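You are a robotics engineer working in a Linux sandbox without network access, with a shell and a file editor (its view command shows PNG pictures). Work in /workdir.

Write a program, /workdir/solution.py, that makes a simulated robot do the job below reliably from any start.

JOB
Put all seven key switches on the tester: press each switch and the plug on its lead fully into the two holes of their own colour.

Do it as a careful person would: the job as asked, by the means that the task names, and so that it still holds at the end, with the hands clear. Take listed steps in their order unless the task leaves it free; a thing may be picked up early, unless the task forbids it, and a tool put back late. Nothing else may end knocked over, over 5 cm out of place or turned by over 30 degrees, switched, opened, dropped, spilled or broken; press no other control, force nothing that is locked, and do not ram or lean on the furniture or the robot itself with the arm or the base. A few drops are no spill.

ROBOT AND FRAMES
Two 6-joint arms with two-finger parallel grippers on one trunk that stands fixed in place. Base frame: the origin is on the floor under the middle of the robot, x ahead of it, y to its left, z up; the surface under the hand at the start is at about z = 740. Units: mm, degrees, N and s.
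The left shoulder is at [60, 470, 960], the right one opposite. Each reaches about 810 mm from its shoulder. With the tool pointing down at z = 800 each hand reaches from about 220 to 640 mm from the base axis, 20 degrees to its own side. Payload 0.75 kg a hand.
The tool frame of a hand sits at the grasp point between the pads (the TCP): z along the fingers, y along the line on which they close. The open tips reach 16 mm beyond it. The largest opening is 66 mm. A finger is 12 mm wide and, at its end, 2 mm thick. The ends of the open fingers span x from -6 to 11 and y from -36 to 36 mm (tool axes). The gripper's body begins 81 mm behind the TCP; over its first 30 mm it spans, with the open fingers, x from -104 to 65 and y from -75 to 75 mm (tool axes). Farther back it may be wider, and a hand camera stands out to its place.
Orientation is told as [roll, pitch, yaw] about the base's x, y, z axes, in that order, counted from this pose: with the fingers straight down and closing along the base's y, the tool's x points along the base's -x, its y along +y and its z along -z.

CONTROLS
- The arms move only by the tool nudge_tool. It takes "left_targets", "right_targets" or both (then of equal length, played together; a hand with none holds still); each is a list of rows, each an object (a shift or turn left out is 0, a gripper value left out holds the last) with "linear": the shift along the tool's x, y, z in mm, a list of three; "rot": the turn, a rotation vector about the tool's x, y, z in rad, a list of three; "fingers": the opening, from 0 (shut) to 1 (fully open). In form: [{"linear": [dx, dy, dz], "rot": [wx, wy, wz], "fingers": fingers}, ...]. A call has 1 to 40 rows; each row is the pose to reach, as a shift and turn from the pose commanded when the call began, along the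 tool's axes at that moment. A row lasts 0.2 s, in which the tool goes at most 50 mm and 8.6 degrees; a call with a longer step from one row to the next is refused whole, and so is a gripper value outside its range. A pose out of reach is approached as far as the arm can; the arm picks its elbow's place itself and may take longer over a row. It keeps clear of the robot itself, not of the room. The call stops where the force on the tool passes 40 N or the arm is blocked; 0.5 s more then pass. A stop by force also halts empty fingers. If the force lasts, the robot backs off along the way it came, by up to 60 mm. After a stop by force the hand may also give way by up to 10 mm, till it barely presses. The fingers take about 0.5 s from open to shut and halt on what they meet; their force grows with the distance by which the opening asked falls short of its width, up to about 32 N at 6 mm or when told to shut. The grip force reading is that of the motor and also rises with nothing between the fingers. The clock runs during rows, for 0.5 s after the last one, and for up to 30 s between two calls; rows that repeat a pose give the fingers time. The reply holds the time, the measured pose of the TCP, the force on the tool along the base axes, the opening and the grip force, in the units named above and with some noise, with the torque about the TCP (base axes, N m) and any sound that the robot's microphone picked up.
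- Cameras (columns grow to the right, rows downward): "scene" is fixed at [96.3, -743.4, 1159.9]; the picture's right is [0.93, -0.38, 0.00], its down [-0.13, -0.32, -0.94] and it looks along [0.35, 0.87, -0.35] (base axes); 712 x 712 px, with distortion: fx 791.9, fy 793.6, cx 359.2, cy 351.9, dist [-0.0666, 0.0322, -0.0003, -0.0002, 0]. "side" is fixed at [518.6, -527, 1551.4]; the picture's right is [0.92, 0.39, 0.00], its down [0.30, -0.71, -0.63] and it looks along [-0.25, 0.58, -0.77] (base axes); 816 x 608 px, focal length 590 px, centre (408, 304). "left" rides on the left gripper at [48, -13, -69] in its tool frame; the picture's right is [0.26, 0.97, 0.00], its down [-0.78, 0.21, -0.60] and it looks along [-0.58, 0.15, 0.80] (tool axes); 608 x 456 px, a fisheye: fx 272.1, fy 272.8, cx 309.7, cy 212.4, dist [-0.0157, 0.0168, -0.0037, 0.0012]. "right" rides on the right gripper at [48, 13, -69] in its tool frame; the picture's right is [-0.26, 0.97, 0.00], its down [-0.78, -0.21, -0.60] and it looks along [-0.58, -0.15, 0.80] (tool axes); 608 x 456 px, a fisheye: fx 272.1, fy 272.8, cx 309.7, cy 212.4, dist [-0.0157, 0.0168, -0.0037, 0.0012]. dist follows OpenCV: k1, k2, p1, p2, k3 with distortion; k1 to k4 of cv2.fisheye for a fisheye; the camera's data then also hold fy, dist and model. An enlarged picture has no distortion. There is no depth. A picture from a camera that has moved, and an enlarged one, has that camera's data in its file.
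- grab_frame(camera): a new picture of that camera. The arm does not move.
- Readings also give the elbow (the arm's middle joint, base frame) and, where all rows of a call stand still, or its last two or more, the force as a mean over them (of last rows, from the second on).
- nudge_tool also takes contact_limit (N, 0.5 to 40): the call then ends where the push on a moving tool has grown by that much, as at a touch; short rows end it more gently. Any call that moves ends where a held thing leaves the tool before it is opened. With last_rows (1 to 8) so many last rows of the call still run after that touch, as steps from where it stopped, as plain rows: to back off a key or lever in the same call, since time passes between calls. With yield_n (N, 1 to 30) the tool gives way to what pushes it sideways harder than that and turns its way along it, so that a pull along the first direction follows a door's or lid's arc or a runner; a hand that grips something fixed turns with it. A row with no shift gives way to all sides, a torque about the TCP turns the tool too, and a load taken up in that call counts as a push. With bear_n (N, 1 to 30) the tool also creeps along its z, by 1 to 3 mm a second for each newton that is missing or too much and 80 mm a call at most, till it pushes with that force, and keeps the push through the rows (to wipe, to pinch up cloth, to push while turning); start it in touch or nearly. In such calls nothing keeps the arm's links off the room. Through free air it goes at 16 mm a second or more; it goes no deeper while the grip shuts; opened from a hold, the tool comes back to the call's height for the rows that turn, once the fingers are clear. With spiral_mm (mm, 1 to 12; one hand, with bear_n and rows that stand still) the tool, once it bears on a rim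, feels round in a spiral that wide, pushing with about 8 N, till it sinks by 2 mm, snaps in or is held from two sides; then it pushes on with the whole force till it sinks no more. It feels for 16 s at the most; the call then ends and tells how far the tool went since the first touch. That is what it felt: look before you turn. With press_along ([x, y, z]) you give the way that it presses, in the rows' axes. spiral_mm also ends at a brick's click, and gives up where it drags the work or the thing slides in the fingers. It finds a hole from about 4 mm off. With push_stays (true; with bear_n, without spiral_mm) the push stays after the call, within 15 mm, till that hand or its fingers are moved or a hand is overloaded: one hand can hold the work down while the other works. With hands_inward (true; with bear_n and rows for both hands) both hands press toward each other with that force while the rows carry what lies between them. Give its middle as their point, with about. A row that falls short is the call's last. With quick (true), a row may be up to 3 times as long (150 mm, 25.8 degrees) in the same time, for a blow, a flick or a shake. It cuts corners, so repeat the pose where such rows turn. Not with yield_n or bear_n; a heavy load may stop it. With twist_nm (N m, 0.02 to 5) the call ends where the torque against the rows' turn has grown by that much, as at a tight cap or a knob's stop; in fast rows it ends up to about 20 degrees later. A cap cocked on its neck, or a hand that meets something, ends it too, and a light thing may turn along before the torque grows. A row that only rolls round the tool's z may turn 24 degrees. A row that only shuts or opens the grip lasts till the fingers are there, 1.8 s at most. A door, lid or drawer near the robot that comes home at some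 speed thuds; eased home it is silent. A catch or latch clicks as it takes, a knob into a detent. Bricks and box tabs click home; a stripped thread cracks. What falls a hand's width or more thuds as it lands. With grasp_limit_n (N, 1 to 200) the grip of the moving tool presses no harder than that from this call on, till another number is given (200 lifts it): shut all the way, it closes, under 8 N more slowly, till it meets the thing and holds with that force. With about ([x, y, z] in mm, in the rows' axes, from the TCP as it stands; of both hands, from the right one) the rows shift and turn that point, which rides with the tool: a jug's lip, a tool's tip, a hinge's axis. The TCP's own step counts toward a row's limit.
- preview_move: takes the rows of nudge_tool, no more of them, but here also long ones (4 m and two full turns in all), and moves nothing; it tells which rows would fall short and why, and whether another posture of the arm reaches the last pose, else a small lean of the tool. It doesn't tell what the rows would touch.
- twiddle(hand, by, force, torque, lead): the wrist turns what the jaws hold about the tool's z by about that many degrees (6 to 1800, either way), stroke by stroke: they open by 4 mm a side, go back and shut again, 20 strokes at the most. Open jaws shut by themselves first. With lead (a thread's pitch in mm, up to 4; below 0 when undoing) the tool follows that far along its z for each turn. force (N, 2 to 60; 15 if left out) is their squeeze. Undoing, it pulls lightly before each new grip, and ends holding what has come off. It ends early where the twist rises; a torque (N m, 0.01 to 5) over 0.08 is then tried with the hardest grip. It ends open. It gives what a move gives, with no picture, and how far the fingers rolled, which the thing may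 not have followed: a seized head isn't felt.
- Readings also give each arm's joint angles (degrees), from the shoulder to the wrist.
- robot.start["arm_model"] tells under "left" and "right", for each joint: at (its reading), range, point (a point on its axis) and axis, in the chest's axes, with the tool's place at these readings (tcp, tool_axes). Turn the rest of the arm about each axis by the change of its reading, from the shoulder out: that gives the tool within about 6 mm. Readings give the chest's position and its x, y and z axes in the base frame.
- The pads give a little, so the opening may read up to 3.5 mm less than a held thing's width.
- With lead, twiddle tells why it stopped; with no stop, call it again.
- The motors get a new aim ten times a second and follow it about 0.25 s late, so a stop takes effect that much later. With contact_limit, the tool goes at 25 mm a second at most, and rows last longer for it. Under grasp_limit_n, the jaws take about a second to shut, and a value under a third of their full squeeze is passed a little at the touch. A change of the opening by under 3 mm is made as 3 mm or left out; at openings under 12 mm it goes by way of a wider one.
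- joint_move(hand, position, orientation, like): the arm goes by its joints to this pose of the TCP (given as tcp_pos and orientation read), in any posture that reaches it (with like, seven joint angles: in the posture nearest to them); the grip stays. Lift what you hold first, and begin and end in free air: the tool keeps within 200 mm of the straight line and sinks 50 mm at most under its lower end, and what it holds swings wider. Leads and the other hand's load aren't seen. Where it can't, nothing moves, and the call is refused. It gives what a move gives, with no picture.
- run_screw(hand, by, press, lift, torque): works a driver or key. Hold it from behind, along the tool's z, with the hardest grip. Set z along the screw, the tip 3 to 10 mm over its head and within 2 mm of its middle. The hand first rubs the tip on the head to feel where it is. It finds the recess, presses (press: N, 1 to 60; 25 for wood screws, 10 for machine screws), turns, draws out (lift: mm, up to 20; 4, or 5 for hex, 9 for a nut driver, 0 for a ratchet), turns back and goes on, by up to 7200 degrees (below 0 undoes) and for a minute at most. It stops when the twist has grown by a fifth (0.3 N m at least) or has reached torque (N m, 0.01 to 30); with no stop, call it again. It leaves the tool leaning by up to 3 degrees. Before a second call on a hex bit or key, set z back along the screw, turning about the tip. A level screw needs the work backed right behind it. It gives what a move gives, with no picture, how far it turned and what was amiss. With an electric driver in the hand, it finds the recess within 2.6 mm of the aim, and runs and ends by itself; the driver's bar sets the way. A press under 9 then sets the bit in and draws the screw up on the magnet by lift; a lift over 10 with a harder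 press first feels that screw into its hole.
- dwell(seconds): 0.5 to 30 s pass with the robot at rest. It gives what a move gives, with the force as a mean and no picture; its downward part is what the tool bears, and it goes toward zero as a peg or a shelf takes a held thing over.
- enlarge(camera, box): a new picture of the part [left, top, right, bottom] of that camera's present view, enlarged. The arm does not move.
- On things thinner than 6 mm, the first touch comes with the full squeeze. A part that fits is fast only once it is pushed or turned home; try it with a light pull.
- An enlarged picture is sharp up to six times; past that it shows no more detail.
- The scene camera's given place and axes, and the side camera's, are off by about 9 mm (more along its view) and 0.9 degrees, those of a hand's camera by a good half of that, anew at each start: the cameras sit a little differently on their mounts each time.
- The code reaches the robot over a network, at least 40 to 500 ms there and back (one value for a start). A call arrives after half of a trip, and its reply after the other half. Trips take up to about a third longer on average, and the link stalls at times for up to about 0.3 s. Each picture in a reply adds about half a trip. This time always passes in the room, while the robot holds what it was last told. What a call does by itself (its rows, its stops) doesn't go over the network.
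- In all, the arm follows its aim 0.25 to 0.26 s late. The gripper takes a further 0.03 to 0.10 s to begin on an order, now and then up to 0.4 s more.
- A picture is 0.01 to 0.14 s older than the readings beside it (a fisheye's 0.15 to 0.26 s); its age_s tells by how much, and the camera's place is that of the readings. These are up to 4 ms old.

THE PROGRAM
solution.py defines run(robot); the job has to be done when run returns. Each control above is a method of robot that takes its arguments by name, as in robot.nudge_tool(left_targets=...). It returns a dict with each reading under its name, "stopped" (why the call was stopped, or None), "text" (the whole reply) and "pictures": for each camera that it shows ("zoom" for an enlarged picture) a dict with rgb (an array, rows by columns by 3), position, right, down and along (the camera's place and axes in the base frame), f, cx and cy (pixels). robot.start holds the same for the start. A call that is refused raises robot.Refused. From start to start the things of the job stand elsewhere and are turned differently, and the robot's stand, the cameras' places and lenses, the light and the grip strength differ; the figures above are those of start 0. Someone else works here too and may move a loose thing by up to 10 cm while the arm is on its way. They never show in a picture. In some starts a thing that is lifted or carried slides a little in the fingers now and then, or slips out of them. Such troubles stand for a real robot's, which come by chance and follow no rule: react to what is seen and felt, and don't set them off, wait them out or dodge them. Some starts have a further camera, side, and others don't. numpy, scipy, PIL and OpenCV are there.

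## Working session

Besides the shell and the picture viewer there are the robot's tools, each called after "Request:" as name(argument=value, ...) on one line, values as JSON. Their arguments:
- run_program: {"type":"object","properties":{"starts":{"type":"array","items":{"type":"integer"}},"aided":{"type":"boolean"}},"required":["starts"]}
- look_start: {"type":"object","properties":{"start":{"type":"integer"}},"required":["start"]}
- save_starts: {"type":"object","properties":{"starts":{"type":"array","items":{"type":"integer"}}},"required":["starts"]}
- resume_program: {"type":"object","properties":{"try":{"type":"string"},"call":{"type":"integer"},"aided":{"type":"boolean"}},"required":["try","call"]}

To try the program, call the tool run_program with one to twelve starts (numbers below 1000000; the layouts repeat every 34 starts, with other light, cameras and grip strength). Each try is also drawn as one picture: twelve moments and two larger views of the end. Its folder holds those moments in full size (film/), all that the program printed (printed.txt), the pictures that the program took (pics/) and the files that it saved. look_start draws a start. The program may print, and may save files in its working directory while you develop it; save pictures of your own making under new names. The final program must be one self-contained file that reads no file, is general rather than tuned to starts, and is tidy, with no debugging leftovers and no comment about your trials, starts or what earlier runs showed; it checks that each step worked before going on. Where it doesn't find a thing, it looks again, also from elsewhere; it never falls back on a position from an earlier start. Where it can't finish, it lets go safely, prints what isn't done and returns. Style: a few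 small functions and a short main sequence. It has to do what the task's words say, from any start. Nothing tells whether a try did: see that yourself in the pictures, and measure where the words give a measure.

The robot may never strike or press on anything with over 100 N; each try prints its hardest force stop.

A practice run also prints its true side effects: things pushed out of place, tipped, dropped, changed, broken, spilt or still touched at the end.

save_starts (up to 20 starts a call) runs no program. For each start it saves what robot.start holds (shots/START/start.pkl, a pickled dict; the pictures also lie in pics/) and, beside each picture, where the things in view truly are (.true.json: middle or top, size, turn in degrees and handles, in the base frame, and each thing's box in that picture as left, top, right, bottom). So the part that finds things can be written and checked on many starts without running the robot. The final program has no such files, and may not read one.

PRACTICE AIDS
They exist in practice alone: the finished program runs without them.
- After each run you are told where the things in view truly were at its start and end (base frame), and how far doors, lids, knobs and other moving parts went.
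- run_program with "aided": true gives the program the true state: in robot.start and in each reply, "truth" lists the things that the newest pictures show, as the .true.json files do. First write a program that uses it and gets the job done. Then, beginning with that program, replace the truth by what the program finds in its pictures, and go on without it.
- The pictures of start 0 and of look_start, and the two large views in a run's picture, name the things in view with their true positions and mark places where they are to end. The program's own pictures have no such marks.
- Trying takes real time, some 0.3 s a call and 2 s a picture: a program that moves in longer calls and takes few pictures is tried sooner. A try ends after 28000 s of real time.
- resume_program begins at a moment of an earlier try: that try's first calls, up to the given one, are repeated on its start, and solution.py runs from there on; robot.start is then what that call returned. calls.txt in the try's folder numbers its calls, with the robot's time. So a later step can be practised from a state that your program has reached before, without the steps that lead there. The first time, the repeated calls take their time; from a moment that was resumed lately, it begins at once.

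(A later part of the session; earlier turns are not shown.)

```bash
cd /workdir && cat src/a_geometry.py src/f_arm.py
```

```text
"""Put seven key switches, and the plugs on their leads, into the tester.

The hand cameras are calibrated on their own fingers and located on the tester's
panels; parts are fitted as solid models.  Poses are 4x4 matrices, in mm.
"""
from collections import defaultdict, namedtuple
from contextlib import suppress

import cv2
import numpy as np
from scipy.spatial import ConvexHull, cKDTree
from scipy.spatial.transform import Rotation

inv, norm = np.linalg.inv, np.linalg.norm
RANDOM = np.random.default_rng(0)


# ---------------------------------------------------------------- geometry

def pose(rotation=None, position=(0, 0, 0)):
    result = np.eye(4)
    result[:3, :3] = np.eye(3) if rotation is None else rotation
    result[:3, 3] = position
    return result


def shift(x=0., y=0., z=0.):
    return pose(None, (x, y, z))


def turn(axis, degrees):
    return pose(Rotation.from_euler(axis, degrees, degrees=True).as_matrix())


def turn_each(axis, angles):
    return np.array([turn(axis, angle) for angle in angles])


def flat(x, y, z, yaw):
    return shift(x, y, z) @ turn('z', yaw)


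def heading(frame):
    return np.degrees(np.arctan2(frame[1, 0], frame[0, 0]))


def from_twist(twist):
    """Poses from rows of (shift in mm, rotation vector in degrees)."""
    twist = np.asarray(twist, float)
    result = np.zeros(twist.shape[:-1] + (4, 4))
    result[..., :3, :3] = Rotation.from_rotvec(np.radians(twist[..., 3:])).as_matrix()
    result[..., :3, 3], result[..., 3, 3] = twist[..., :3], 1
    return result


def to_twist(frame):
    return np.r_[frame[:3, 3], np.degrees(Rotation.from_matrix(frame[:3, :3]).as_rotvec())]


def apply(frame, points):
    return np.asarray(points, float) @ np.swapaxes(frame[..., :3, :3], -1, -2) + frame[..., None, :3, 3]


def unit(vectors):
    return vectors / (norm(vectors, axis=-1, keepdims=True) + 1e-12)


def along(start, end, count, margin=.1):
    share = np.linspace(margin, 1 - margin, count)[:, None]
    return np.array(start, float) * (1 - share) + np.array(end, float) * share


def ramp(value, low, high):
    return np.clip((value - low) / (high - low), 0, 1)


def between(start, end, length, angle):
    """Even steps from one pose to another, none longer than length and angle; the last is the end."""
    twist = to_twist(inv(start) @ end)
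    count = int(max(norm(twist[:3]) / length, norm(twist[3:]) / angle)) + 1
    return list(start @ from_twist(np.arange(1, count + 1)[:, None] / count * twist))


# ---------------------------------------------------------------- the arms

JOINTS = [0, 1, 3, 4, 5, 6]
DOWN = pose(np.diag([-1., 1., -1.]))
OPEN, WRIST, STRETCH = 66., 200., 606.
STIFFNESS = np.array([2.8, 7., 7.3, 1.27, 3.5, .6])


class Trouble(Exception):
    """A step did not work out; the job may be taken up again from what is seen."""


def hand(yaw, pitch, roll=0.):
    """A hand that leans forward by pitch, toward the heading yaw."""
    return turn('ZXY', [yaw, roll, -pitch]) @ DOWN


def read_pose(reply, side):
    return shift(*reply[side + '_tcp_pos']) @ turn('xyz', reply[side + '_orientation']) @ DOWN


class Chain:
    """The kinematics of one arm, with joints in degrees."""

    def __init__(self, start, side):
        model, chest = start['arm_model'][side], pose(np.array(start['chest axes']).T, start['chest position'])
        self.zero, self.limits = np.array(model['at'])[JOINTS], np.array(model['range'])[JOINTS]
        self.points = apply(chest, np.array(model['point'])[JOINTS])
        self.axes = unit(np.array(model['axis'])[JOINTS] @ chest[:3, :3].T)
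        self.end = chest @ pose(Rotation.from_matrix(np.array(model['tool_axes']).T).as_matrix(), model['tcp'])

    def links(self, joints):
        frames = [np.eye(4)]
        for axis, point, angle in zip(self.axes, self.points, np.radians(joints - self.zero)):
            rotation = cv2.Rodrigues(axis * angle)[0]
            frames.append(frames[-1] @ pose(rotation, point - rotation @ point))
        return np.array(frames[1:])

    def forward(self, joints):
        return self.links(joints)[-1] @ self.end

    def jacobian(self, joints):
        """The tool's motion (mm and degrees, base axes) for a degree of each joint, and its pose."""
        links = self.links(joints)
        tool, axes = links[-1] @ self.end, (links[:, :3, :3] @ self.axes[..., None])[..., 0]
        arms = tool[:3, 3] - apply(links, self.points[:, None])[:, 0]
        return np.vstack([np.radians(np.cross(axes, arms)).T, axes.T]), tool

    def misses(self, target, joints, weight):
        slopes, tool = self.jacobian(joints)
        weights = np.array([1, 1, 1, weight, weight, weight])
        twist = np.degrees(cv2.Rodrigues(target[:3, :3] @ tool[:3, :3].T)[0].ravel())
        return slopes * weights[:, None], np.r_[target[:3, 3] - tool[:3, 3], twist] * weights

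    def blend(self, target, joints):
        """The joints that best agree with the rounded readings of both the tool and the joints."""
        slopes, miss = self.misses(target, joints, 2.)
        return joints + np.linalg.solve(slopes.T @ slopes + 4 * np.eye(6), slopes.T @ miss)

    def inverse(self, target, joints):
        for _ in range(40):
            slopes, miss = self.misses(target, joints, 3.)
            if np.abs(miss).max() < .01:
                break
            step = np.linalg.solve(slopes.T @ slopes + .01 * np.eye(6), slopes.T @ miss)
            joints = np.clip(joints + step * min(1, 15 / np.abs(step).max()), *self.limits.T)
        return joints


class Knowledge:
    """What both arms know: the seated parts, each with its move; the moves still to be checked; the piece of table
    that is sure to be there; and a Kalman filter for the tester's place (x, y, yaw) and for how far each arm is from its readings.

    An arm's errors are six offsets of its joints, six more that change with its posture, and a twist of the hand.
    """

    FIRST = {'left': 3, 'right': 21}
    SAG = np.array([.08, .15, .15, .15, .15, .15])

    def __init__(self):
        errors = np.r_[1.2, .7, .8, 2.5, 2.2, 2.2, self.SAG, 1, 1, 1, .5, .5, .5]
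        self.state, self.cover = np.r_[480., np.zeros(38)], np.diag(np.r_[30, 30, 5, errors, errors] ** 2)
        self.seated, self.unchecked, self.tried, self.table = {}, [], defaultdict(list), None

    def tester(self, state=None):
        x, y, yaw = (self.state if state is None else state)[:3]
        return flat(x, y, TABLE + HOLE_HEIGHT, yaw)

    def seat(self, colour, kind):
        """Where a part is when it is home."""
        return self.tester() @ shift(-SHAPES[kind].seat, STATIONS[colour] + HOLE_SIDE[kind], 0)

    def doubt_tester(self, distance):
        self.cover[:3, :3] += np.diag(np.square([distance, distance, distance / 6]))

    def fade(self, side, travel):
        """Forget part of the errors that change with the posture, after the joints have turned so far."""
        part, kept = self.FIRST[side] + np.arange(6, 12), np.ones(len(self.state))
        kept[part] = np.exp(-min(travel + .5, 40) / 40)
        self.state, self.cover = self.state * kept, self.cover * kept * kept[:, None]
        self.cover[part, part] += self.SAG ** 2 * (1 - kept[part] ** 2)

    @staticmethod
    def slopes(predict, state):
        back = inv(predict(state))
        return np.array([to_twist(back @ predict(state + step)) for step in 1e-3 * np.eye(len(state))]).T / 1e-3

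    def expect(self, predict):
        slopes = self.slopes(predict, self.state)
        return predict(self.state), slopes @ self.cover @ slopes.T

    def learn(self, predict, fit):
        """Take in a measured pose; a great surprise means that the tester may have been pushed."""
        expected, cover = self.expect(predict)
        miss, state = to_twist(inv(expected) @ fit.pose), self.state
        self.doubt_tester(3 if miss @ inv(cover + fit.cover) @ miss > 60 else .1)
        for _ in range(2):
            slopes = self.slopes(predict, state)
            gain = self.cover @ slopes.T @ inv(slopes @ self.cover @ slopes.T + fit.cover)
            state = self.state + gain @ (to_twist(inv(predict(state)) @ fit.pose) + slopes @ (state - self.state))
        self.state, self.cover = state, self.cover - gain @ slopes @ self.cover


class Arm:
    """One arm with its camera.  Its poses are true ones; friction and sag are made up for, joint by joint."""

    def __init__(self, robot, side, known):
        self.robot, self.side, self.known = robot, side, known
        self.chain, self.lens = Chain(robot.start, side), View(robot.start['pictures'][side])
        self.nominal = inv(read_pose(robot.start, side)) @ self.lens.given
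        self.mount = inv(fit_fingers(self.lens, self.nominal, OPEN).pose)
        self.lags = np.array([[-.15, -2.6, -.55, -.1, -.1, -.1], [.15, -.35, .05, .1, .1, .1]])
        self.aim, self.kind, self.held, self.shunned = None, None, None, defaultdict(float)
        self.read(robot.start)
        self.sighted = self.joints

    def read(self, reply):
        self.angles = reply[self.side + '_joint angles']
        self.joints = self.chain.blend(read_pose(reply, self.side), np.array(self.angles)[JOINTS])
        self.opening, self.force = reply[self.side + '_opening'], np.array(reply[self.side + '_ft_force'])
        self.stopped = reply['stopped'] or ('out of reach' if 'out of reach' in reply['text'] else None)
        self.snapped = 'snap' in reply['text']

    def errors(self, state=None):
        """What is to be added to the joints' readings, and the true tool in the axes of the modelled one."""
        offsets, sag, twist = (self.known.state if state is None else state)[Knowledge.FIRST[self.side]:][:18].reshape(3, 6)
        return offsets + sag, from_twist(twist)

    def tool(self, state=None):
        offsets, flange = self.errors(state)
        return self.chain.forward(self.joints + offsets) @ flange

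    def camera(self, state=None):
        return self.tool(state) @ self.mount

    def joints_for(self, target, near=None):
        offsets, flange = self.errors()
        return self.chain.inverse(target @ inv(flange), (self.joints if near is None else near) + offsets) - offsets

    def wrist(self, tools):
        return tools[..., :3, 3] - WRIST * tools[..., :3, 2] - self.chain.points[1]

    def strain(self, tools):
        """How near each low pose is to a stretched arm, a straight wrist, a joint's stop or the robot's
        platform; over 1 is too near."""
        wrist = self.wrist(tools)
        reach, out = norm(wrist, axis=-1), unit(wrist * [1, 1, 0])
        slope = (np.arcsin(wrist[..., 2] / reach) - np.arccos(np.minimum(reach / STRETCH, 1)))[..., None]
        down = (tools[..., :3, 2] * (out * np.sin(slope) - [0, 0, 1] * np.cos(slope))).sum(-1)
        aside = np.abs(np.cross(out, tools[..., :3, 2])[..., 2])
        bend = np.degrees(np.where(down > 0, np.hypot(down, aside), aside + down))
        twist = np.degrees(np.arccos(np.clip(np.cross(out, tools[..., :3, 1])[..., 2], -1, 1)))
        room = tools[..., 0, 3] - np.maximum(241 + 85 * tools[..., 0, 2], 206 + 36 * np.abs(tools[..., 0, 1]))
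        return np.max([(reach - 485) / 100, (32 - bend) / 22, (twist - 90) / 55, (140 - wrist[..., 0]) / 70,
                       (45 - room) / 30], 0)

    def drawn_in(self, tool, reach=590):
        wrist = self.wrist(tool)
        spare = np.sqrt(max(reach ** 2 - wrist[2] ** 2, 0)) - norm(wrist[:2])
        return shift(*unit(wrist[:2]) * min(spare, 0)) @ tool

    def anchor(self):
        """Give the arm an absolute command, from which all later rows are counted."""
        aim = self.joints + self.lags.mean(0)
        command = self.chain.forward(aim)
        angles = Rotation.from_matrix((command @ DOWN)[:3, :3]).as_euler('xyz', degrees=True)
        self.read(self.robot.joint_move(hand=self.side, position=command[:3, 3].tolist(),
                                        orientation=angles.tolist(), like=self.angles))
        self.aim = aim

    def send(self, aims, opening=None):
        """Play these aims of the joints, a row each."""
        if self.aim is None:
            self.anchor()
        poses = [self.chain.forward(self.aim)]
        for aim in aims:
            poses += between(poses[-1], self.chain.forward(aim), 45, 8)
        self.aim = None
        for first in range(1, len(poses), 40):
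            twists = [to_twist(inv(poses[first - 1]) @ frame) for frame in poses[first:first + 40]]
            rows = [dict(linear=twist[:3].tolist(), rot=np.radians(twist[3:]).tolist(),
                         **({} if opening is None else {'fingers': opening / OPEN})) for twist in twists]
            self.read(self.robot.nudge_tool(**{self.side + '_targets': rows}))
            if self.stopped:
                raise Trouble(f'the {self.side} arm was stopped: {self.stopped}')
        self.aim = aims[-1]

    def follow(self, *waypoints, opening=None, pace=25):
        """Go straight from waypoint to waypoint, then ease the joints so that they do not creep."""
        path, here = [self.joints], self.tool()
        for target in waypoints:
            for frame in between(here, target, pace, 5):
                path.append(self.joints_for(self.drawn_in(frame), path[-1]))
            here = target
        ways = np.clip(np.diff(path, axis=0) / .03, -1, 1)
        aims = path[1:] + self.lags.mean(0) + ways * (self.lags[1] - self.lags[0]) / 2
        self.send([*aims, aims[-1], aims[-1], path[-1] + self.lags.mean(0)], opening)
        short = np.clip(path[-1] - self.joints, -.5, .5)
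        self.lags += [.1, .4, .2, 0, 0, 0] * short * [ways[-1] < -.99, ways[-1] > .99]
        self.lags[1] = np.maximum(self.lags[1], self.lags[0])

    def press(self, target, point, force):
        """Head for the target with the joints wound up so far that they exert this force at the point."""
        joints = self.joints_for(target)
        slopes, tool = self.chain.jacobian(joints + self.errors()[0])
        torques = (np.degrees(slopes[:3]).T @ force + slopes[3:].T @ np.cross(point - tool[:3, 3], force)) / 1000
        way = np.clip((joints - self.joints) / .1, -1, 1)
        self.ease(joints + self.lags.mean(0) + way * (self.lags[1] - self.lags[0]) / 2 + torques / STIFFNESS)

    def ease(self, aim=None):
        """Take the joints' aims slowly to these, or else to where the arm bears on nothing."""
        aim = self.joints + self.lags.mean(0) if aim is None else aim
        self.send([*np.linspace(aim if self.aim is None else self.aim, aim, 5)[1:], aim, aim])

    def grip(self, opening):
        self.send([self.joints + self.lags.mean(0)] * 4, opening)

    def look(self, points, margin=8):
        """An enlarged picture of the region that holds these points."""
        pixels = self.lens.project(apply(inv(self.camera()), points))
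        size = np.array(self.lens.value.shape[::-1])
        low = np.clip(pixels.min(0) - margin, 0, size - 60)
        high = np.clip(pixels.max(0) + margin, low + 60, size)
        view = View(self.robot.enlarge(camera=self.side, box=[int(v) for v in (*low, *high)])['pictures']['zoom'])
        self.joints = self.chain.inverse(view.given @ inv(self.nominal), self.joints)
        return view

    def in_sight(self, points, others=()):
        """Which points neither a finger nor one of these parts, given as (kind, pose), hides from the camera."""
        hidden = [behind_box(SHAPES[kind].box, frame, points, self.camera()[:3, 3], 1) for kind, frame in others]
        return ~np.any([hidden_by_fingers(apply(inv(self.tool()), points), self.mount[:3, 3], self.opening), *hidden], 0)

    def sight_tester(self, view, least=8):
        """Correct what is known of arm and tester from the panels in this picture, if they fit; returns the fit."""
        known = self.known
        known.fade(self.side, norm(self.joints - self.sighted))
        self.sighted = self.joints

        def predict(state):
            return inv(self.camera(state)) @ known.tester(state)

        prior, cover = known.expect(predict)
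        cover = 4 * cover + covariance((1.5, 1.5, 1.5, .2, .2, .2))
        parts = [(key[1], known.seat(*key)) for key in known.seated]
        parts += [] if self.held is None else [(self.kind, self.tool() @ self.held)]
        outline = restricted(tester_outline(view), lambda points: view.inside(view.project(apply(prior, points)), -40))
        outline = restricted(outline, lambda points: self.in_sight(apply(known.tester(), points), parts))
        outline = restricted(outline, lambda points: (points[:, 0] == 0) | (inv(prior)[2, 3] > PANEL['top'] + 35))
        fit = refine(view, prior, prior, cover, lambda _: outline, (12, 6, 3, 3))
        if fit.agree < .55:
            rough = search(lambda poses: tester_score(view, poses), prior, cover / 2, 10)[0]
            fit = max(fit, refine(view, rough, prior, cover, lambda _: outline, (8, 5, 3, 3)), key=lambda f: f.agree)
        if fit.agree > .45 and fit.agree * fit.count > least:
            known.learn(predict, fit)
        return fit
```

```bash
cd /workdir && sed -n 1,420p src/g_job.py
```

```text
# ---------------------------------------------------------------- looking

def block(frame, xs, ys, zs):
    return apply(frame, [(x, y, z) for x in xs for y in ys for z in zs])


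def level(frame):
    return flat(*frame[:3, 3], heading(frame))


def lookout(arm, back, out, height, pitch):
    """A hand's pose over the table: so far before the tester's face and so far out to the arm's own side."""
    tester, y = arm.known.tester(), out * np.sign(arm.chain.points[1, 1])
    x = tester[0, 3] - (y - tester[1, 3]) * tester[1, 0] - back
    return shift(x, y, TABLE + height) @ hand(0, pitch)


def find_tester(arm):
    """Search the table for the tester, from one place after another."""
    grid = np.array([(x, y, yaw) for x in range(340, 660, 8) for y in range(-260, 260, 10) for yaw in range(-18, 19, 3)])
    poses = shift(z=TABLE + HOLE_HEIGHT) @ from_twist(np.insert(grid, [2, 2, 2], 0, axis=1))

    def sighted():
        fit = arm.sight_tester(view, 120)
        return fit.agree > .45 and fit.agree * fit.count > 120

    for out, pitch in ((130, 38), (200, 45), (130, 30)):
        arm.follow(shift(300, out * np.sign(arm.chain.points[1, 1]), 1030) @ hand(0, pitch), opening=OPEN)
        view = arm.look(block(shift(0, arm.tool()[1, 3], TABLE), (400, 600), (-300, 300), (0, 70)))
        if arm.known.cover[0, 0] < 100 and sighted():
            return
        arm.known.state[:3] = grid[tester_score(view, inv(arm.camera()) @ poses).argmax()]
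        arm.known.doubt_tester(30)
        if sighted():
            return
    raise Trouble('the tester was not found')


def fit_part(arm, view, colour, kind, prior, spread):
    """Fit a part near its expected pose; the result is in base axes."""
    camera = arm.camera()
    start = inv(camera) @ prior

    def outline(frame):
        return restricted(part_outline(view, frame, colour, kind), lambda points: arm.in_sight(apply(camera @ frame, points)))

    rough = search(lambda poses: part_score(view, poses, colour, kind), start, spread, 6, 200)[0]
    fit = max((refine(view, first, start, spread, outline, (10, 6, 3, 3)) for first in (start, rough)),
              key=lambda f: f.agree)
    return fit._replace(pose=camera @ fit.pose)


def spot_parts(arm, region, colours):
    """Candidates (colour, kind, score, pose) for the parts that lie in this region of the table."""
    view, known = arm.look(region), arm.known
    arm.sight_tester(view, 25)
    camera = arm.camera()
    xs, ys = (np.arange(low - 20, high + 20, 2) for low, high in zip(region.min(0)[:2], region.max(0)[:2]))
    ground = np.dstack(np.meshgrid(xs, ys, TABLE + 9.))
    boxes = [(TESTER_BOX, known.tester())] + [(SHAPES[key[1]].box, known.seat(*key)) for key in known.seated]
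    free = ~np.any([behind_box(*box, ground, camera[:3, 3], 4) for box in boxes], 0)
    return [(colour, *found) for colour in colours for found in lying_parts(view, camera, colour, ground, free)]


def choose_parts(candidates, wanted, least):
    """The likeliest poses of the wanted parts.  The white ones come last, since other switches have pale noses."""
    parts, missing = {}, (least, None)
    for colour in sorted(STATIONS, key='white'.__eq__):
        noses = np.vstack([np.zeros(3), *(block(frame, (0, 15, 30), (0,), (0,)) for (_, kind), frame in parts.items()
                                          if colour == 'white' and kind == 'switch')])
        switches, plugs = ([missing] + [found[2:] for found in candidates if found[:2] == (colour, kind) in wanted
                                        and norm(noses - found[3][:3, 3], axis=1).min() > 14] for kind in SHAPES)
        pairs = [(a, b) for a in switches for b in plugs if a is missing or b is missing or norm((a[1] - b[1])[:3, 3]) > 14]
        best = max(pairs, key=lambda pair: pair[0][0] + pair[1][0])
        parts.update({(colour, kind): found[1] for kind, found in zip(SHAPES, best) if found is not missing})
    return parts


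def survey(arms):
    """Where the loose parts lie.  Where one is missing, the arms look again from other places."""
    wanted, candidates, parts = PARTS - set(arms[0].known.seated), [], {}
    for ahead, aside, height, least in ((0, 0, 320, .95), (70, 40, 280, .95), (-30, -40, 260, .65)):
        if set(parts) == wanted:
            break
        for arm in arms:
            for back, out, depth in ((230, 140, 10), (170, 400, 110)):
                target = lookout(arm, back - ahead, out + aside + RANDOM.uniform(-15, 15), height, 12)
                arm.follow(target, opening=OPEN, pace=35)
                region = block(shift(target[0, 3] + back, target[1, 3], TABLE), (-290, depth), (-165, 165), (0,))
                candidates += spot_parts(arm, region, {colour for colour, _ in wanted})
        parts = choose_parts(candidates, wanted, least)
    return parts


# ---------------------------------------------------------------- planning

PITCHES, ROLLS = np.arange(-20, 41, 5), np.arange(-25, 26, 5)
MATE = {'switch': 'plug', 'plug': 'switch'}
MATE_SIDE = {'switch': -1, 'plug': 1}
Move = namedtuple('Move', 'cost arm colour kind pitch roll place')


def grasp(kind, pitch):
    """The tool, in a lying part's frame, with the fingertips just over the table."""
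    rotation = hand(0, pitch)
    lowest = apply(rotation, [FINGER['heel'], FINGER['toe']])[:, 2].min()
    height = {'switch': 2.5, 'plug': 1.2}[kind] - SHAPES[kind].half[2] - lowest
    middle = rotation[:3, :3] @ [3.3, 0, 0]
    ahead = middle[0] + (height + middle[2]) * np.tan(np.radians(pitch))
    return shift({'switch': -1, 'plug': -4}[kind] - ahead, 0, height) @ rotation


def jaws(kind):
    return 2 * SHAPES[kind].half[1] + 16


def hand_points(opening):
    """Points on the fingers' edges and on the gripper's underside, in tool axes."""
    edges = [along(at[tip], at[root], 7, 0) for at in (finger(-1, opening), finger(1, opening))
             for tip, root in (('outer toe', 'outer front'), ('outer heel', 'outer back'))]
    return np.vstack(edges + [block(np.eye(4), np.linspace(-104, 65, 7), (-75, 0, 75), (-81,))])


def clearance(points, seated):
    """How far points in the tester's frame are from the tester, and from the seated parts or the room under them."""
    ys = np.arange(-400., 400)
    aside = np.min([np.abs(ys - STATIONS[colour] - HOLE_SIDE[kind]) - SHAPES[kind].half[1]
                    for colour, kind in seated] + [0 * ys + 99], 0)
    parts = np.max([np.interp(points[..., 1], ys, aside), -40 - points[..., 0], points[..., 2] - 10], 0)
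    return np.minimum(np.maximum(TESTER_BOX[0] - points, points - TESTER_BOX[1]).max(-1), parts)


def effort(arm, kind, frames, seated=()):
    """How hard it is to hold a part in each of these frames at each pitch; over 1 cannot be done."""
    tools = frames[..., None, :, :] @ np.array([grasp(kind, pitch) for pitch in PITCHES])
    points = apply(inv(arm.known.tester()) @ tools, hand_points(jaws(kind)))
    return np.maximum(arm.strain(tools), (7 - clearance(points, {*seated, *arm.known.seated}).min(-1)) / 6).clip(min=0)


def seating(arm, colour, kind):
    """For each pitch, the effort of holding a part in its seat once those to its left are filled, and the best roll."""
    frames = arm.known.seat(colour, kind) @ turn_each('x', ROLLS)
    efforts = effort(arm, kind, frames, [key for key in PARTS if STATIONS[key[0]] > STATIONS[colour]]) + 2 * (PITCHES < 5)
    best = (efforts + .012 * np.abs(ROLLS)[:, None]).argmin(0)
    return efforts[best, np.arange(len(PITCHES))], ROLLS[best]


def direct_move(arms, colour, kind, frame):
    """The easiest way to take a part from where it lies to its seat."""
    moves = []
    for arm in arms:
        efforts, rolls = seating(arm, colour, kind)
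        costs = np.maximum(efforts, effort(arm, kind, level(frame))) + arm.shunned[colour, kind]
        moves += [Move(cost, arm, colour, kind, pitch, roll, None) for cost, pitch, roll in zip(costs, PITCHES, rolls)]
    return min(moves, key=lambda move: move.cost + .008 * abs(move.pitch - 22) + (move.cost >= 1))


def beside(kind):
    """Where a part's mate comes to lie, in the part's frame."""
    return shift(0, 58 * MATE_SIDE[kind], SHAPES[MATE[kind]].half[2] - SHAPES[kind].half[2])


def footprint(ends):
    """Points (x, y) along a switch, its lead and its plug, given one or both of the ends' poses by kind."""
    kind, first = next(iter(ends.items()))
    second = ends.get(MATE[kind], first @ beside(kind))
    corners = np.vstack([block(first, (-20, -125), (0,), (0,)), block(second, (-125, -20), (0,), (0,))])
    share = np.linspace(0, 1, 15)[:, None]
    lead = np.hstack([(1 - share) ** 3, 3 * share * (1 - share) ** 2, 3 * share ** 2 * (1 - share), share ** 3]) @ corners
    bodies = [block(frame, np.linspace(-10, SHAPES[name].tip, 5), (0,), (0,))
              for name, frame in ((kind, first), (MATE[kind], second))]
    return np.vstack([lead, *bodies])[:, :2]


def footprints(parts):
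    return {colour: footprint({kind: frame for (c, kind), frame in parts.items() if c == colour})
            for colour in STATIONS if any(colour == key[0] for key in parts)}


def lane(known, colour):
    """Points (x, y) over the piece of table on which a station's plug and lead come to lie."""
    return block(known.seat(colour, 'switch'), np.linspace(-110, 20, 10), np.linspace(-85, 0, 7), (0,))[:, :2]


def gap(points, others):
    """For each set of points, how near it comes to the others."""
    return cKDTree(others).query(points, distance_upper_bound=80)[0].min(-1).clip(max=80)


def table_bounds(known, parts):
    """Corners (x, y) of a piece of the table that is sure to be there, judged by what stands on it."""
    points = np.vstack([*footprints(parts).values(), block(known.tester(), (0,), (-310, 310), (0,))[:, :2]])
    return np.array([points.min(0) - (5, 110), points.max(0) + 110])


class Places:
    """The poses in which a switch can be laid on the table with its lead and plug, and what each is good for."""

    CLEAR, EASY, NEVER = 26, .88, 9

    def __init__(self, arms, parts):
        self.arms, self.parts, self.prints, known = arms, parts, footprints(parts), arms[0].known
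        frames = from_twist([(x, y, TABLE + SHAPES['switch'].half[2], 0, 0, yaw) for yaw in range(-40, 41, 20)
                             for x in np.arange(known.table[0, 0] + 60, 620, 20) for y in np.arange(*known.table[:, 1], 20)])
        points = apply(frames, np.pad(footprint({'switch': np.eye(4)}), ((0, 0), (0, 1))))
        local, points = apply(inv(known.tester()), points), points[..., :2]
        taken = np.vstack([(0, 0), *footprints({key: known.seat(*key) for key in known.seated}).values()])
        fits = ((points > known.table[0]) & (points < known.table[1])).all((1, 2)) & (gap(points, taken) > self.CLEAR)
        fits &= ((local[..., 0] < -25) | (np.abs(local[..., 1]) > 350)).all(1) & (local[..., 0] < 90).all(1)
        self.points, self.frames = points[fits], {'switch': frames[fits], 'plug': frames[fits] @ beside('switch')}
        self.efforts = {kind: np.array([effort(arm, kind, self.frames[kind]) for arm in arms]) for kind in SHAPES}

    def shifts(self, colour, reserved):
        """How many more shifts a switch needs before it can be seated: from each place, and from where it lies."""
        frame = self.parts.get((colour, 'switch'), np.eye(4))
        here = [[effort(arm, 'switch', level(frame)) < 1] for arm in self.arms]
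        easy = np.concatenate([self.efforts['switch'] < self.EASY, here], 1)
        free = np.append(gap(self.points, reserved) > self.CLEAR, False)
        able = np.array([seating(arm, colour, 'switch')[0] < .97 for arm in self.arms])
        counts = np.full(len(free), self.NEVER)
        for count in range(4):
            counts[(easy & able[:, None]).any((0, 2)) & (counts > count)] = count
            able = easy[:, free & (counts == count)].any(1)
        return counts[:-1], counts[-1]

    def costs(self, colour, reserved, advance):
        """What speaks against laying a set in each place."""
        known, points = self.arms[0].known, self.points
        lanes = [lane(known, other) for other in self.prints if STATIONS[other] > STATIONS[colour]]
        gaps = np.array([gap(points, self.prints[other]) for other in self.prints if other != colour] + [gap(points, reserved)])
        shifts, now = self.shifts(colour, reserved)
        costs = 1.5 * shifts + 20 * advance * (shifts >= now) + 3 * (gaps[:-1] < self.CLEAR).sum(0) + 100 * (gaps[-1] < self.CLEAR)
        costs += .6 * ramp(-gaps.min(0), -55, -self.CLEAR) + .3 * np.abs(self.frames['switch'][:, 1, 0])
        costs += .4 * np.min([np.maximum(efforts, seating(arm, colour, 'switch')[0]).min(1)
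                              for arm, efforts in zip(self.arms, self.efforts['switch'])], 0).clip(max=1)
        if lanes:
            costs += (gap(points, np.vstack(lanes)) < self.CLEAR) + .6 * ramp(-np.abs(points[..., 1]).min(1), -140, -70)
        return costs + sum(3 * (norm(self.frames['switch'][:, :2, 3] - spot, axis=1) < 30) for spot in known.tried[colour])

    def move(self, colour, reserved, advance=False, depth=0):
        """The best way to lay a set down off the reserved points, or first to shift a set that is in the way."""
        costs, options = self.costs(colour, reserved, advance), []
        for kind in [kind for kind in SHAPES if (colour, kind) in self.parts]:
            for arm, efforts in zip(self.arms, self.efforts[kind]):
                hard = np.maximum(efforts, effort(arm, kind, level(self.parts[colour, kind])))
                total = costs[:, None] + np.where(hard > 1, 100 * hard, .5 * hard) + .004 * np.abs(PITCHES - 20)
                total += 5 * arm.shunned[colour, kind] + 7 * (kind == 'plug')
                spot, pitch = np.unravel_index(total.argmin(), total.shape)
                options.append((Move(total.min(), arm, colour, kind, PITCHES[pitch], 0, self.frames[kind][spot]), spot))
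        move, spot = min(options, key=lambda option: option[0].cost)
        if move.cost > 150:
            raise Trouble(f'there is no way to shift the {colour} set')
        for other, points in self.prints.items():
            if other != colour and depth < 3 and gap(self.points[spot], points) < self.CLEAR:
                return self.move(other, np.vstack([reserved, self.points[spot]]), False, depth + 1)
        move.arm.known.tried[colour].append(self.frames['switch'][spot, :2, 3])
        return move


def next_move(arms, parts):
    """The stations are filled from left to right, since a plug comes to lie to the right of its switch.
    A set that has to change hands does so before the last place that both hands reach is covered."""
    known, (colour, *others), nowhere = arms[0].known, footprints(parts), np.zeros((1, 2))
    for kind in SHAPES:
        if (colour, MATE[kind]) in known.seated:
            return direct_move(arms, colour, kind, parts[colour, kind])
    places, reserved = Places(arms, parts), lane(known, colour)
    for other in others:
        if places.shifts(other, nowhere)[1] < places.shifts(other, reserved)[1] == Places.NEVER:
            return places.move(other, nowhere, True)
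    for other in others:
        if gap(reserved, places.prints[other]) < 20:
            return places.move(other, reserved)
    move = direct_move(arms, colour, 'switch', parts[colour, 'switch']) if (colour, 'switch') in parts else None
    return move if move and move.cost < 1 else places.move(colour, nowhere, True)


# ---------------------------------------------------------------- handling

def locate(move, frame):
    """Come down over a lying part and find its pose, in two looks from nearer and nearer."""
    arm, colour, kind = move.arm, move.colour, move.kind
    hold, shape, spread = grasp(kind, move.pitch), SHAPES[kind], (6, 6, 3, 12, 8, 8)
    route = [shift(z=130) @ level(frame) @ hold]
    for height, room in ((60, 30), (24, 20)):
        arm.follow(*route, shift(z=height) @ level(frame) @ hold, opening=jaws(kind))
        view = arm.look(block(frame, (-6 - room, shape.tip - 12 + room), (-room, room), (-12, 14)))
        fit = fit_part(arm, view, colour, kind, frame, spread)
        if fit.agree < .6 and route:
            fit = max(fit, *(fit_part(arm, view, colour, kind, frame @ lean, (9, 9, 5, 20, 15, 20))
                             for lean in turn_each('y', (-25, 0, 25, 50))), key=lambda f: f.agree)
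        if fit.agree < .5:
            raise Trouble(f'the {colour} {kind} is not where it was')
        frame, route, spread = fit.pose, [], (3, 3, 2, 8, 5, 4)
    return frame


def take(move, frame):
    """Come down on a part whose pose is known and shut the fingers; tells whether they hold it."""
    arm, hold = move.arm, grasp(move.kind, move.pitch)
    arm.follow(shift(z=5) @ frame @ hold)
    for _ in range(3):
        arm.follow(frame @ hold)
        if norm((arm.tool() - frame @ hold)[:3, 3]) < 1.5:
            break
    held = shift(*(inv(arm.tool()) @ frame)[:3, 3] * [1, 0, 1]) @ pose(inv(hold)[:3, :3])
    arm.grip(0)
    arm.kind, arm.held = move.kind, held
    return -4 < arm.opening - 2 * SHAPES[move.kind].half[1] < 1


def draw_aside(move, frame, mate):
    """Draw a part, by an end that is free, away from the mate on or against which it lies."""
    arm, spot = move.arm, level(frame @ shift({'switch': 19, 'plug': -3}[move.kind]))
    arm.follow(shift(z=30) @ spot @ grasp(move.kind, move.pitch), opening=jaws(move.kind))
    take(move, spot)
    away = shift(*-42 * np.sign((inv(spot) @ mate)[1, 3]) * spot[:3, 1])
    arm.follow(shift(z=12) @ arm.tool(), shift(z=12) @ away @ arm.tool(), shift(z=3) @ away @ arm.tool(), pace=8)
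    let_go(arm)


def pick(move, parts):
    """Take a part off the table, unless it has to be freed first."""
    frame, mate = locate(move, parts[move.colour, move.kind]), (move.colour, MATE[move.kind])
    if np.abs(frame[2, 1:3]).max() > np.cos(np.radians(18)):
        if take(move, level(frame)):
            return
        let_go(move.arm)
    draw_aside(move, frame, parts.get(mate, move.arm.known.seat(*mate)))
    raise Trouble(f'the {move.colour} {move.kind} did not lie free')


def aloft(arm, frame):
    """The tool's pose for a part carried high: nose up where that helps the arm to reach."""
    tools = frame @ turn_each('y', (0, -10, -20, -30)) @ inv(arm.held)
    return arm.drawn_in(tools[np.argmin(np.maximum(norm(arm.wrist(tools), axis=1), 560))], 580)


def carry(arm, end, roll, aside):
    """Lift the held part till its mate hangs free, and come down so that the mate lies down beside it."""
    def over(frame, steps, roll):
        base = flat(*frame[:2, 3], TABLE, heading(frame))
        return [aloft(arm, base @ shift(x, y * MATE_SIDE[arm.kind], z) @ turn('x', roll)) for x, y, z in steps]

    lift = over(arm.tool() @ arm.held, [(0, 15, 110), (25, 30, 190), (10, 30, 290)], 0)
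    arm.follow(shift(z=35) @ arm.tool(), *lift, pace=20)
    arm.follow(*over(end, [(20, aside, 290), (52, aside, 270), (52, aside, 255)], roll), pace=20)
    arm.follow(*over(end, [(52, aside, 205), (0, .4 * aside, 145), (-10, 0, 75), (0, 0, end[2, 3] - TABLE + 6)], roll), pace=12)


def let_go(arm):
    """Unload the arm, open the fingers a little and rise."""
    arm.ease()
    arm.grip(min(arm.opening + 12, OPEN))
    arm.held = None
    arm.follow(shift(-4, 0, 30) @ arm.tool(), shift(-10, 0, 90) @ arm.tool(), pace=15)


def lay_down(arm, frame):
    for _ in range(2):
        arm.follow(frame @ inv(arm.held), pace=5)
    let_go(arm)


def hole(move):
    """The mouth of the move's hole."""
    return move.arm.known.seat(move.colour, move.kind) @ shift(SHAPES[move.kind].seat)


def entering(move, depth, side=0., height=0.):
    """The part's pose with its tip so deep in the hole, and so far off its axis."""
    return hole(move) @ shift(depth - SHAPES[move.kind].tip, side, height) @ turn('x', move.roll)


def tip(move):
    """The held part's tip: its depth in the hole, and how far it is off the axis."""
    return (inv(hole(move)) @ move.arm.tool() @ move.arm.held @ shift(SHAPES[move.kind].tip))[:3, 3]


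def in_hole(move, depth):
    return tip(move)[0] > depth and norm(tip(move)[1:]) < 1.8


def sight_station(move):
    """Look at the station with the open hand, from a little above where it works."""
    arm = move.arm
    target = shift(-15, 0, 85) @ entering(move, 10) @ grasp(move.kind, move.pitch)
    arm.follow(*[shift(z=60) @ target] * int(norm((target - arm.tool())[:3, 3]) > 80), target, opening=OPEN, pace=35)
    view = arm.look(block(hole(move), (-45, 25), (-100, 100), (-30, 36)))
    if arm.sight_tester(view).agree < .45:
        raise Trouble('the tester is not where it was')
    return view


def sight_held(move, spread):
    """Look at the held part and the tester together."""
    arm, frame = move.arm, move.arm.tool() @ move.arm.held
    view = arm.look(np.vstack([block(hole(move), (0,), (-70, 70), (-30, 40)), block(frame, (-22, 12), (-14, 14), (-14, 14))]))
    fit = fit_part(arm, view, move.colour, move.kind, frame, spread)
    if fit.agree < .5:
        raise Trouble(f'the {move.colour} {move.kind} is not seen in the fingers')
    arm.held = inv(arm.tool()) @ fit.pose
    fit = arm.sight_tester(view)
    if fit.agree < .25 and fit.count > 50:
        raise Trouble('the tester is not where it was')


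def press_home(move):
    """Press the held part along its hole, harder and harder; tells whether it went home."""
    arm, length = move.arm, SHAPES[move.kind].tip - SHAPES[move.kind].seat
    for force in (6, 11, 16, 20, 24, 28):
        if not in_hole(move, 1.8) or tip(move)[0] > length + 5 or norm(arm.force) > 33:
            break
        arm.press(entering(move, min(tip(move)[0] + 3, length)) @ inv(arm.held), (arm.tool() @ arm.held)[:3, 3],
                  force * hole(move)[:3, 0])
        if arm.snapped:
            return True
    return in_hole(move, length - 1.5) and norm(arm.force) > 18
```

```bash
cd /workdir && sed -n 420,600p src/g_job.py; cat dev/log.py dev/drop.py dev/hooks.py
```

```text
    return in_hole(move, length - 1.5) and norm(arm.force) > 18


def insert(move):
    """Feel the held part into its hole and press it home."""
    arm, bias, jams = move.arm, np.zeros(2), 0

    def go(depth, side, height, pace=25):
        arm.follow(entering(move, depth, side, height) @ inv(arm.held), pace=pace)

    for attempt in range(16):
        for depth, height, spread in ((-13, 3, (3, .7, 3, 1.5, 8, 2)), (-5, 0, (1.5, .5, 1.5, .7, 4, .7))):
            go(depth, bias[0], bias[1] + height)
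            if attempt % 4 == 0:
                sight_held(move, spread)
        go(1.5, *bias, 1.5)
        bias = np.clip(bias - .35 * tip(move)[1:], -3, 3)
        for depth, least in ((4, -1.5), (7, .8)):
            if in_hole(move, least):
                go(depth, *bias, 1)
        if press_home(move):
            return
        jams += norm(arm.force) > 28
        go(-8, 0, 0 if in_hole(move, 1) else 4, 3)
        if jams == 2:
            break
    raise Trouble(f'the {move.colour} {move.kind} did not go in')


def shortfall(move):
    """How far a part stands out of its seat; None where it is not in its hole."""
    view, home = sight_station(move), move.arm.known.seat(move.colour, move.kind) @ turn('x', move.roll)
    fit = fit_part(move.arm, view, move.colour, move.kind, home, (2.5, .2, .2, 8, .7, .7))
    if fit.agree < .55:
        fit = max(fit, fit_part(move.arm, view, move.colour, move.kind, home @ shift(-6), (4, 1, 1.5, 20, 5, 3)),
                  key=lambda f: f.agree)
    depth, *aside = (inv(hole(move)) @ fit.pose @ shift(SHAPES[move.kind].tip))[:3, 3]
    return -(inv(home) @ fit.pose)[0, 3] if fit.agree > .35 and depth > 0 and norm(aside) < 4 else None


def inspect(move):
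    """Note whether a part is in its hole, and press it in again while it stands out."""
    arm, key = move.arm, (move.colour, move.kind)
    for allowed in (1.3, 1.8, 2.5):
        short = shortfall(move)
        if short is None:
            arm.known.seated.pop(key, None)
            return
        arm.known.seated[key] = move
        if short < allowed:
            return
        arm.grip(jaws(move.kind))
        if take(move, arm.known.seat(*key) @ shift(-short) @ turn('x', move.roll)) and not press_home(move):
            insert(move)
        let_go(arm)
    raise Trouble(f'the {move.colour} {move.kind} stands out of its hole')


def perform(move, parts):
    """Take a part from where it lies and press it home, or lay it down elsewhere."""
    arm, key = move.arm, (move.colour, move.kind)
    arm.shunned[key] += .1 + .2 * ramp(-np.abs(PITCHES - move.pitch), -25, 0)
    if move.place is None:
        sight_station(move)
    pick(move, parts)
    end = entering(move, -13) if move.place is None else move.place
    if (move.colour, MATE[move.kind]) in arm.known.seated:
        arm.follow(shift(-5, 0, 30) @ arm.tool(), shift(-12, 0, 6) @ end @ inv(arm.held), pace=12)
    else:
        carry(arm, end, move.roll, 28 + .9 * move.roll if move.place is None else {'switch': 44, 'plug': 65}[move.kind])
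    if move.place is None:
        arm.known.unchecked.append(move)
        insert(move)
        let_go(arm)
    else:
        lay_down(arm, end)
    del arm.shunned[key]


def withdraw(arm):
    rest = lookout(arm, 170, 400, 320, 12)
    if norm((rest - arm.tool())[:3, 3]) > 40:
        arm.follow(shift(z=max(0, 930 - arm.tool()[2, 3])) @ arm.tool(), rest, opening=OPEN, pace=35)


def clear_hand(arm):
    """Set down whatever the hand still holds, away from the tester, and withdraw."""
    if arm.held is not None and arm.opening > 6:
        tester, shape = arm.known.tester(), SHAPES[arm.kind]
        away = shift(*tester[:3, 0] * min(0, -25 - (inv(tester) @ arm.tool() @ arm.held)[0, 3] - shape.tip))
        arm.ease()
        arm.follow(away @ arm.tool(), pace=5)
        frame = arm.tool() @ arm.held
        lay_down(arm, flat(*frame[:2, 3], TABLE + shape.half[2] + 1, heading(frame)))
    arm.held = None
    withdraw(arm)


# ---------------------------------------------------------------- the job

def take_bearings(arms):
    for arm in arms:
        clear_hand(arm)
    for arm in arms:
        find_tester(arm)
        withdraw(arm)


def inspect_unchecked(arms):
    unchecked = arms[0].known.unchecked
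    while unchecked:
        withdraw(next(arm for arm in arms if arm is not unchecked[0].arm))
        inspect(unchecked[0])
        unchecked.pop(0)
    for arm in arms:
        withdraw(arm)


def step(arms):
    """Check the last move, look at the table and make the next one; tells whether the job is done."""
    known = arms[0].known
    inspect_unchecked(arms)
    if set(known.seated) == PARTS:
        known.unchecked = sorted(known.seated.values(), key=lambda move: move.arm.side)
        inspect_unchecked(arms)
        return set(known.seated) == PARTS
    parts = survey(arms)
    if not parts:
        raise Trouble('the remaining parts were not found')
    known.table = table_bounds(known, parts) if known.table is None else known.table
    perform(next_move(arms, parts), parts)
    return False


def run(robot):
    known, lost = Knowledge(), True
    arms = [Arm(robot, side, known) for side in ('left', 'right')]
    for _ in range(50):
        try:
            if lost:
                take_bearings(arms)
            lost = False
            if step(arms):
                return
        except (Trouble, robot.Refused) as trouble:
            print(trouble)
            lost = True
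    for arm in arms:
        with suppress(Trouble, robot.Refused):
            clear_hand(arm)
    undone = PARTS - set(known.seated) | {(move.colour, move.kind) for move in known.unchecked}
    print('Not done:', ', '.join(map(' '.join, sorted(undone))) or 'the last check')

# ================= logging hooks
import sys as _sys, builtins as _bi
VERBOSE = False
_LOG = open('log.txt', 'w')
_ROBOT = [None]; _ARMS = []
def L(*a):
    _bi.print(*a, file=_LOG); _LOG.flush()
def print(*a):
    _bi.print(*a); L('PRINT', *a)
_CALLS = [0]
class _Wrap:
    def __init__(s, r): s._r = r
    def __getattr__(s, n):
        v = getattr(s._r, n)
        if n in ('start', 'Refused'): return v
        def call(*a, **k):
            _CALLS[0] += 1
            rep = v(*a, **k)
            _NOW[0] = rep.get('time_s', _NOW[0])
            txt = rep.get('text', '')
            for line in txt.split('\n'):
                if 'heard' in line or 'out of reach' in line or (rep.get('stopped') and 'stopped' in line.lower()): L('      ~', _CALLS[0], line[:200])
            return rep
        return call
_NOW = [0.]
def _P(f): return '(%.0f %.0f %.0f | %.0f)' % (*f[:3, 3], heading(f))
def _wrap(name, before=None, after=None):
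    f = globals()[name]
    def g(*a, **k):
        if before: before(*a, **k)
        r = f(*a, **k)
        if after: after(r, *a, **k)
        return r
    globals()[name] = g
def _T(): return '[c%d t%.0f f%d]' % (_CALLS[0], _NOW[0], _N[0])
def _goal(m): return m.arm.known.seat(m.colour, m.kind) if m.place is None else m.place
def _mv(m, arms, parts):
    L(_T(), 'MOVE', m.arm.side, m.colour, m.kind, 'p%d cost %.2f' % (m.pitch, m.cost), _P(parts[m.colour, m.kind]), 'HOME' if m.place is None else 'to', _P(_goal(m)), 'roll %.0f' % m.roll)
    _pk.dump(dict(parts=parts, seated=set(arms[0].known.seated), state=arms[0].known.state, table=arms[0].known.table), open('plan_%03d.pkl' % _CALLS[0], 'wb'))
_wrap('next_move', after=_mv)
_wrap('survey', after=lambda r, arms, *a: L(_T(), 'survey', len(r), 'missing', sorted(PARTS - set(r) - set(arms[0].known.seated)), 'tester', arms[0].known.state[:3]))
_wrap('fit_part', after=lambda r, arm, view, colour, kind, prior, spread: L('    fit_part f%d' % view.n, 'agree %.2f' % r.agree, to_twist(inv(prior) @ r.pose)))
_wrap('take', after=lambda r, m, frame: L(_T(), '  picked; opening', m.arm.opening, 'off', (grasp(m.kind, m.pitch) @ m.arm.held)[:3, 3], 'force', m.arm.force))
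_wrap('carry', after=lambda r, arm, *a: L(_T(), '  carried; opening', arm.opening))
_wrap('insert', after=lambda r, m: L(_T(), '  inserted; snapped', m.arm.snapped))
_wrap('shortfall', after=lambda r, m: L(_T(), '  shortfall', m.colour, m.kind, r if r is None else '%.2f' % r))
_wrap('press_home', after=lambda r, m: L(_T(), '  REPRESS', r) if _sys._getframe(2).f_code.co_name == 'inspect' else None)
_wrap('locate', after=lambda r, m, f: L(_T(), '  located; tilt %.0f' % np.degrees(np.arccos(np.abs(r[2, 1:3]).max())), 'off', to_twist(inv(f) @ r)))
_wrap('let_go', after=lambda r, arm: L(_T(), '  let go'))
for _n in ('follow', 'press'):
    def _mk(n):
        f = getattr(Arm, n)
        def g(self, *a, **k):
            fr = _sys._getframe(1); name = fr.f_code.co_name
            try: return f(self, *a, **k)
            finally:
                if name in ('go', 'press_home'):
                    L('      c%d' % _CALLS[0], n, 'tip', tip(fr.f_locals['move']), 'F', self.force, 'op', self.opening)
        setattr(Arm, n, g)
    _mk(_n)
_run = run
def run(robot):
    _ROBOT[0] = _Wrap(robot)
    try: _run(_ROBOT[0])
    except Exception:
        import traceback; L(traceback.format_exc()); raise
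    L(_T(), 'END')
_SIGHTS = []
_learn = Knowledge.learn
def _l(self, predict, fit):
    arm = _sys._getframe(1).f_locals['self']
    before, _c = self.expect(predict); _m = to_twist(inv(before) @ fit.pose); _nis = _m @ inv(_c + fit.cover) @ _m
    if _nis > 40: L('    surprise f%d %.0f' % (_N[0], _nis), _sys._getframe(2).f_code.co_name, _m)
    _learn(self, predict, fit)
    _SIGHTS.append(dict(side=arm.side, joints=arm.joints.copy(), pose=fit.pose, cover=fit.cover, agree=fit.agree, count=fit.count, mount=arm.mount, nominal=arm.nominal, chain=arm.chain.__dict__, load=arm.held is not None, prior=before, caller=_sys._getframe(2).f_code.co_name, call=_CALLS[0]))
    _pk.dump(_SIGHTS, open('sights.pkl', 'wb'))
    if _sys._getframe(2).f_code.co_name in ('sight_held', 'sight_station'): L('    sight f%d' % _N[0], 'agree %.2f n %d' % (fit.agree, fit.count), 'tool moved', (inv(predict(self.state)) @ inv(arm.mount) - inv(before) @ inv(arm.mount))[:3, 3])
Knowledge.learn = _l

# ================= practice only: drop the carried set at a random point of some moves
_DR = np.random.default_rng(); _carry = carry; _drops = [0]
def carry(arm, *a):
    if _drops[0] >= 4 or _DR.random() > .45: return _carry(arm, *a)
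    _drops[0] += 1; left = [_DR.integers(1, 10)]; k = left[0]; follow = arm.follow
    def f(*w, **kw):
        if len(w) < left[0]:
            left[0] -= len(w); return follow(*w, **kw)
        follow(*w[:left[0]], **kw); z = (arm.tool() @ arm.held)[:3, 3]; arm.grip(45); arm.grip(0)
        L(_T(), 'DROP at waypoint', k, z); raise Trouble('dropped')
    arm.follow = f
    try: _carry(arm, *a)
    finally: del arm.follow


# ================= development hooks
import pickle as _pk, time as _tm
np.set_printoptions(precision=2, suppress=True, linewidth=200)
_N = [0]
_refine = refine
def _draw(view, fit, outline, tag):
    im = getattr(view, 'im', None)
    if im is None:
        im = view.im = np.ascontiguousarray(view.rgb[:, :, ::-1].astype(np.uint8)); _N[0] += 1; view.n = _N[0]
    for p, _, _, _ in outline:
        for u in view.project(apply(fit.pose, p)):
            if view.inside(u): cv2.circle(im, tuple(np.round(u * 16).astype(int).tolist()), 14, (255, 0, 255), -1, cv2.LINE_AA, 4)
    view.rows = getattr(view, 'rows', 0) + 1
    cv2.putText(im, '%s %.2f %d' % (tag, fit.agree, fit.count), (4, 14 * view.rows), 0, .45, (0, 255, 255))
    cv2.imwrite('fit_%03d.jpg' % view.n, im)
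def refine(view, start, prior, spread, outline, reaches):
    import sys
    fit = _refine(view, start, prior, spread, outline, reaches)
    tag = sys._getframe(1).f_code.co_name
    _draw(view, fit, outline(fit.pose), tag)
    if VERBOSE: print('   fit', view.n, tag, 'agree %.2f n %d' % (fit.agree, fit.count), 'cam move', to_twist(prior @ inv(fit.pose)), 'model move', to_twist(inv(prior) @ fit.pose))
    return fit
VERBOSE = True
def peek(robot, p, half, cam='scene'):
    c = robot.start['pictures'][cam] if cam in robot.start.get('pictures', {}) else dict(position=np.array([96.3, -743.4, 1159.9]), right=[.9267, -.3759, 0], down=[-.1302, -.3211, -.9381], along=[.3526, .8693, -.3465], f=791.9, cx=359.2, cy=351.9)
    q = np.array([c['right'], c['down'], c['along']]) @ (np.array(p) - c['position'])
    u = q[:2] / q[2] * c['f'] + [c['cx'], c['cy']]; h = half * c['f'] / q[2]
    b = np.clip([u[0] - h, u[1] - h, u[0] + h, u[1] + h], 0, 712 if cam == 'scene' else 608)
    im = robot.enlarge(camera=cam, box=[int(x) for x in b])['pictures']['zoom']['rgb']
    _N[0] += 1; cv2.imwrite('fit_%03d.jpg' % _N[0], im[:, :, ::-1])
_send = Arm.send
_read = Arm.read
SENDLOG = False
def _r(self, reply):
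    self.reply = reply; _read(self, reply)
Arm.read = _r
```

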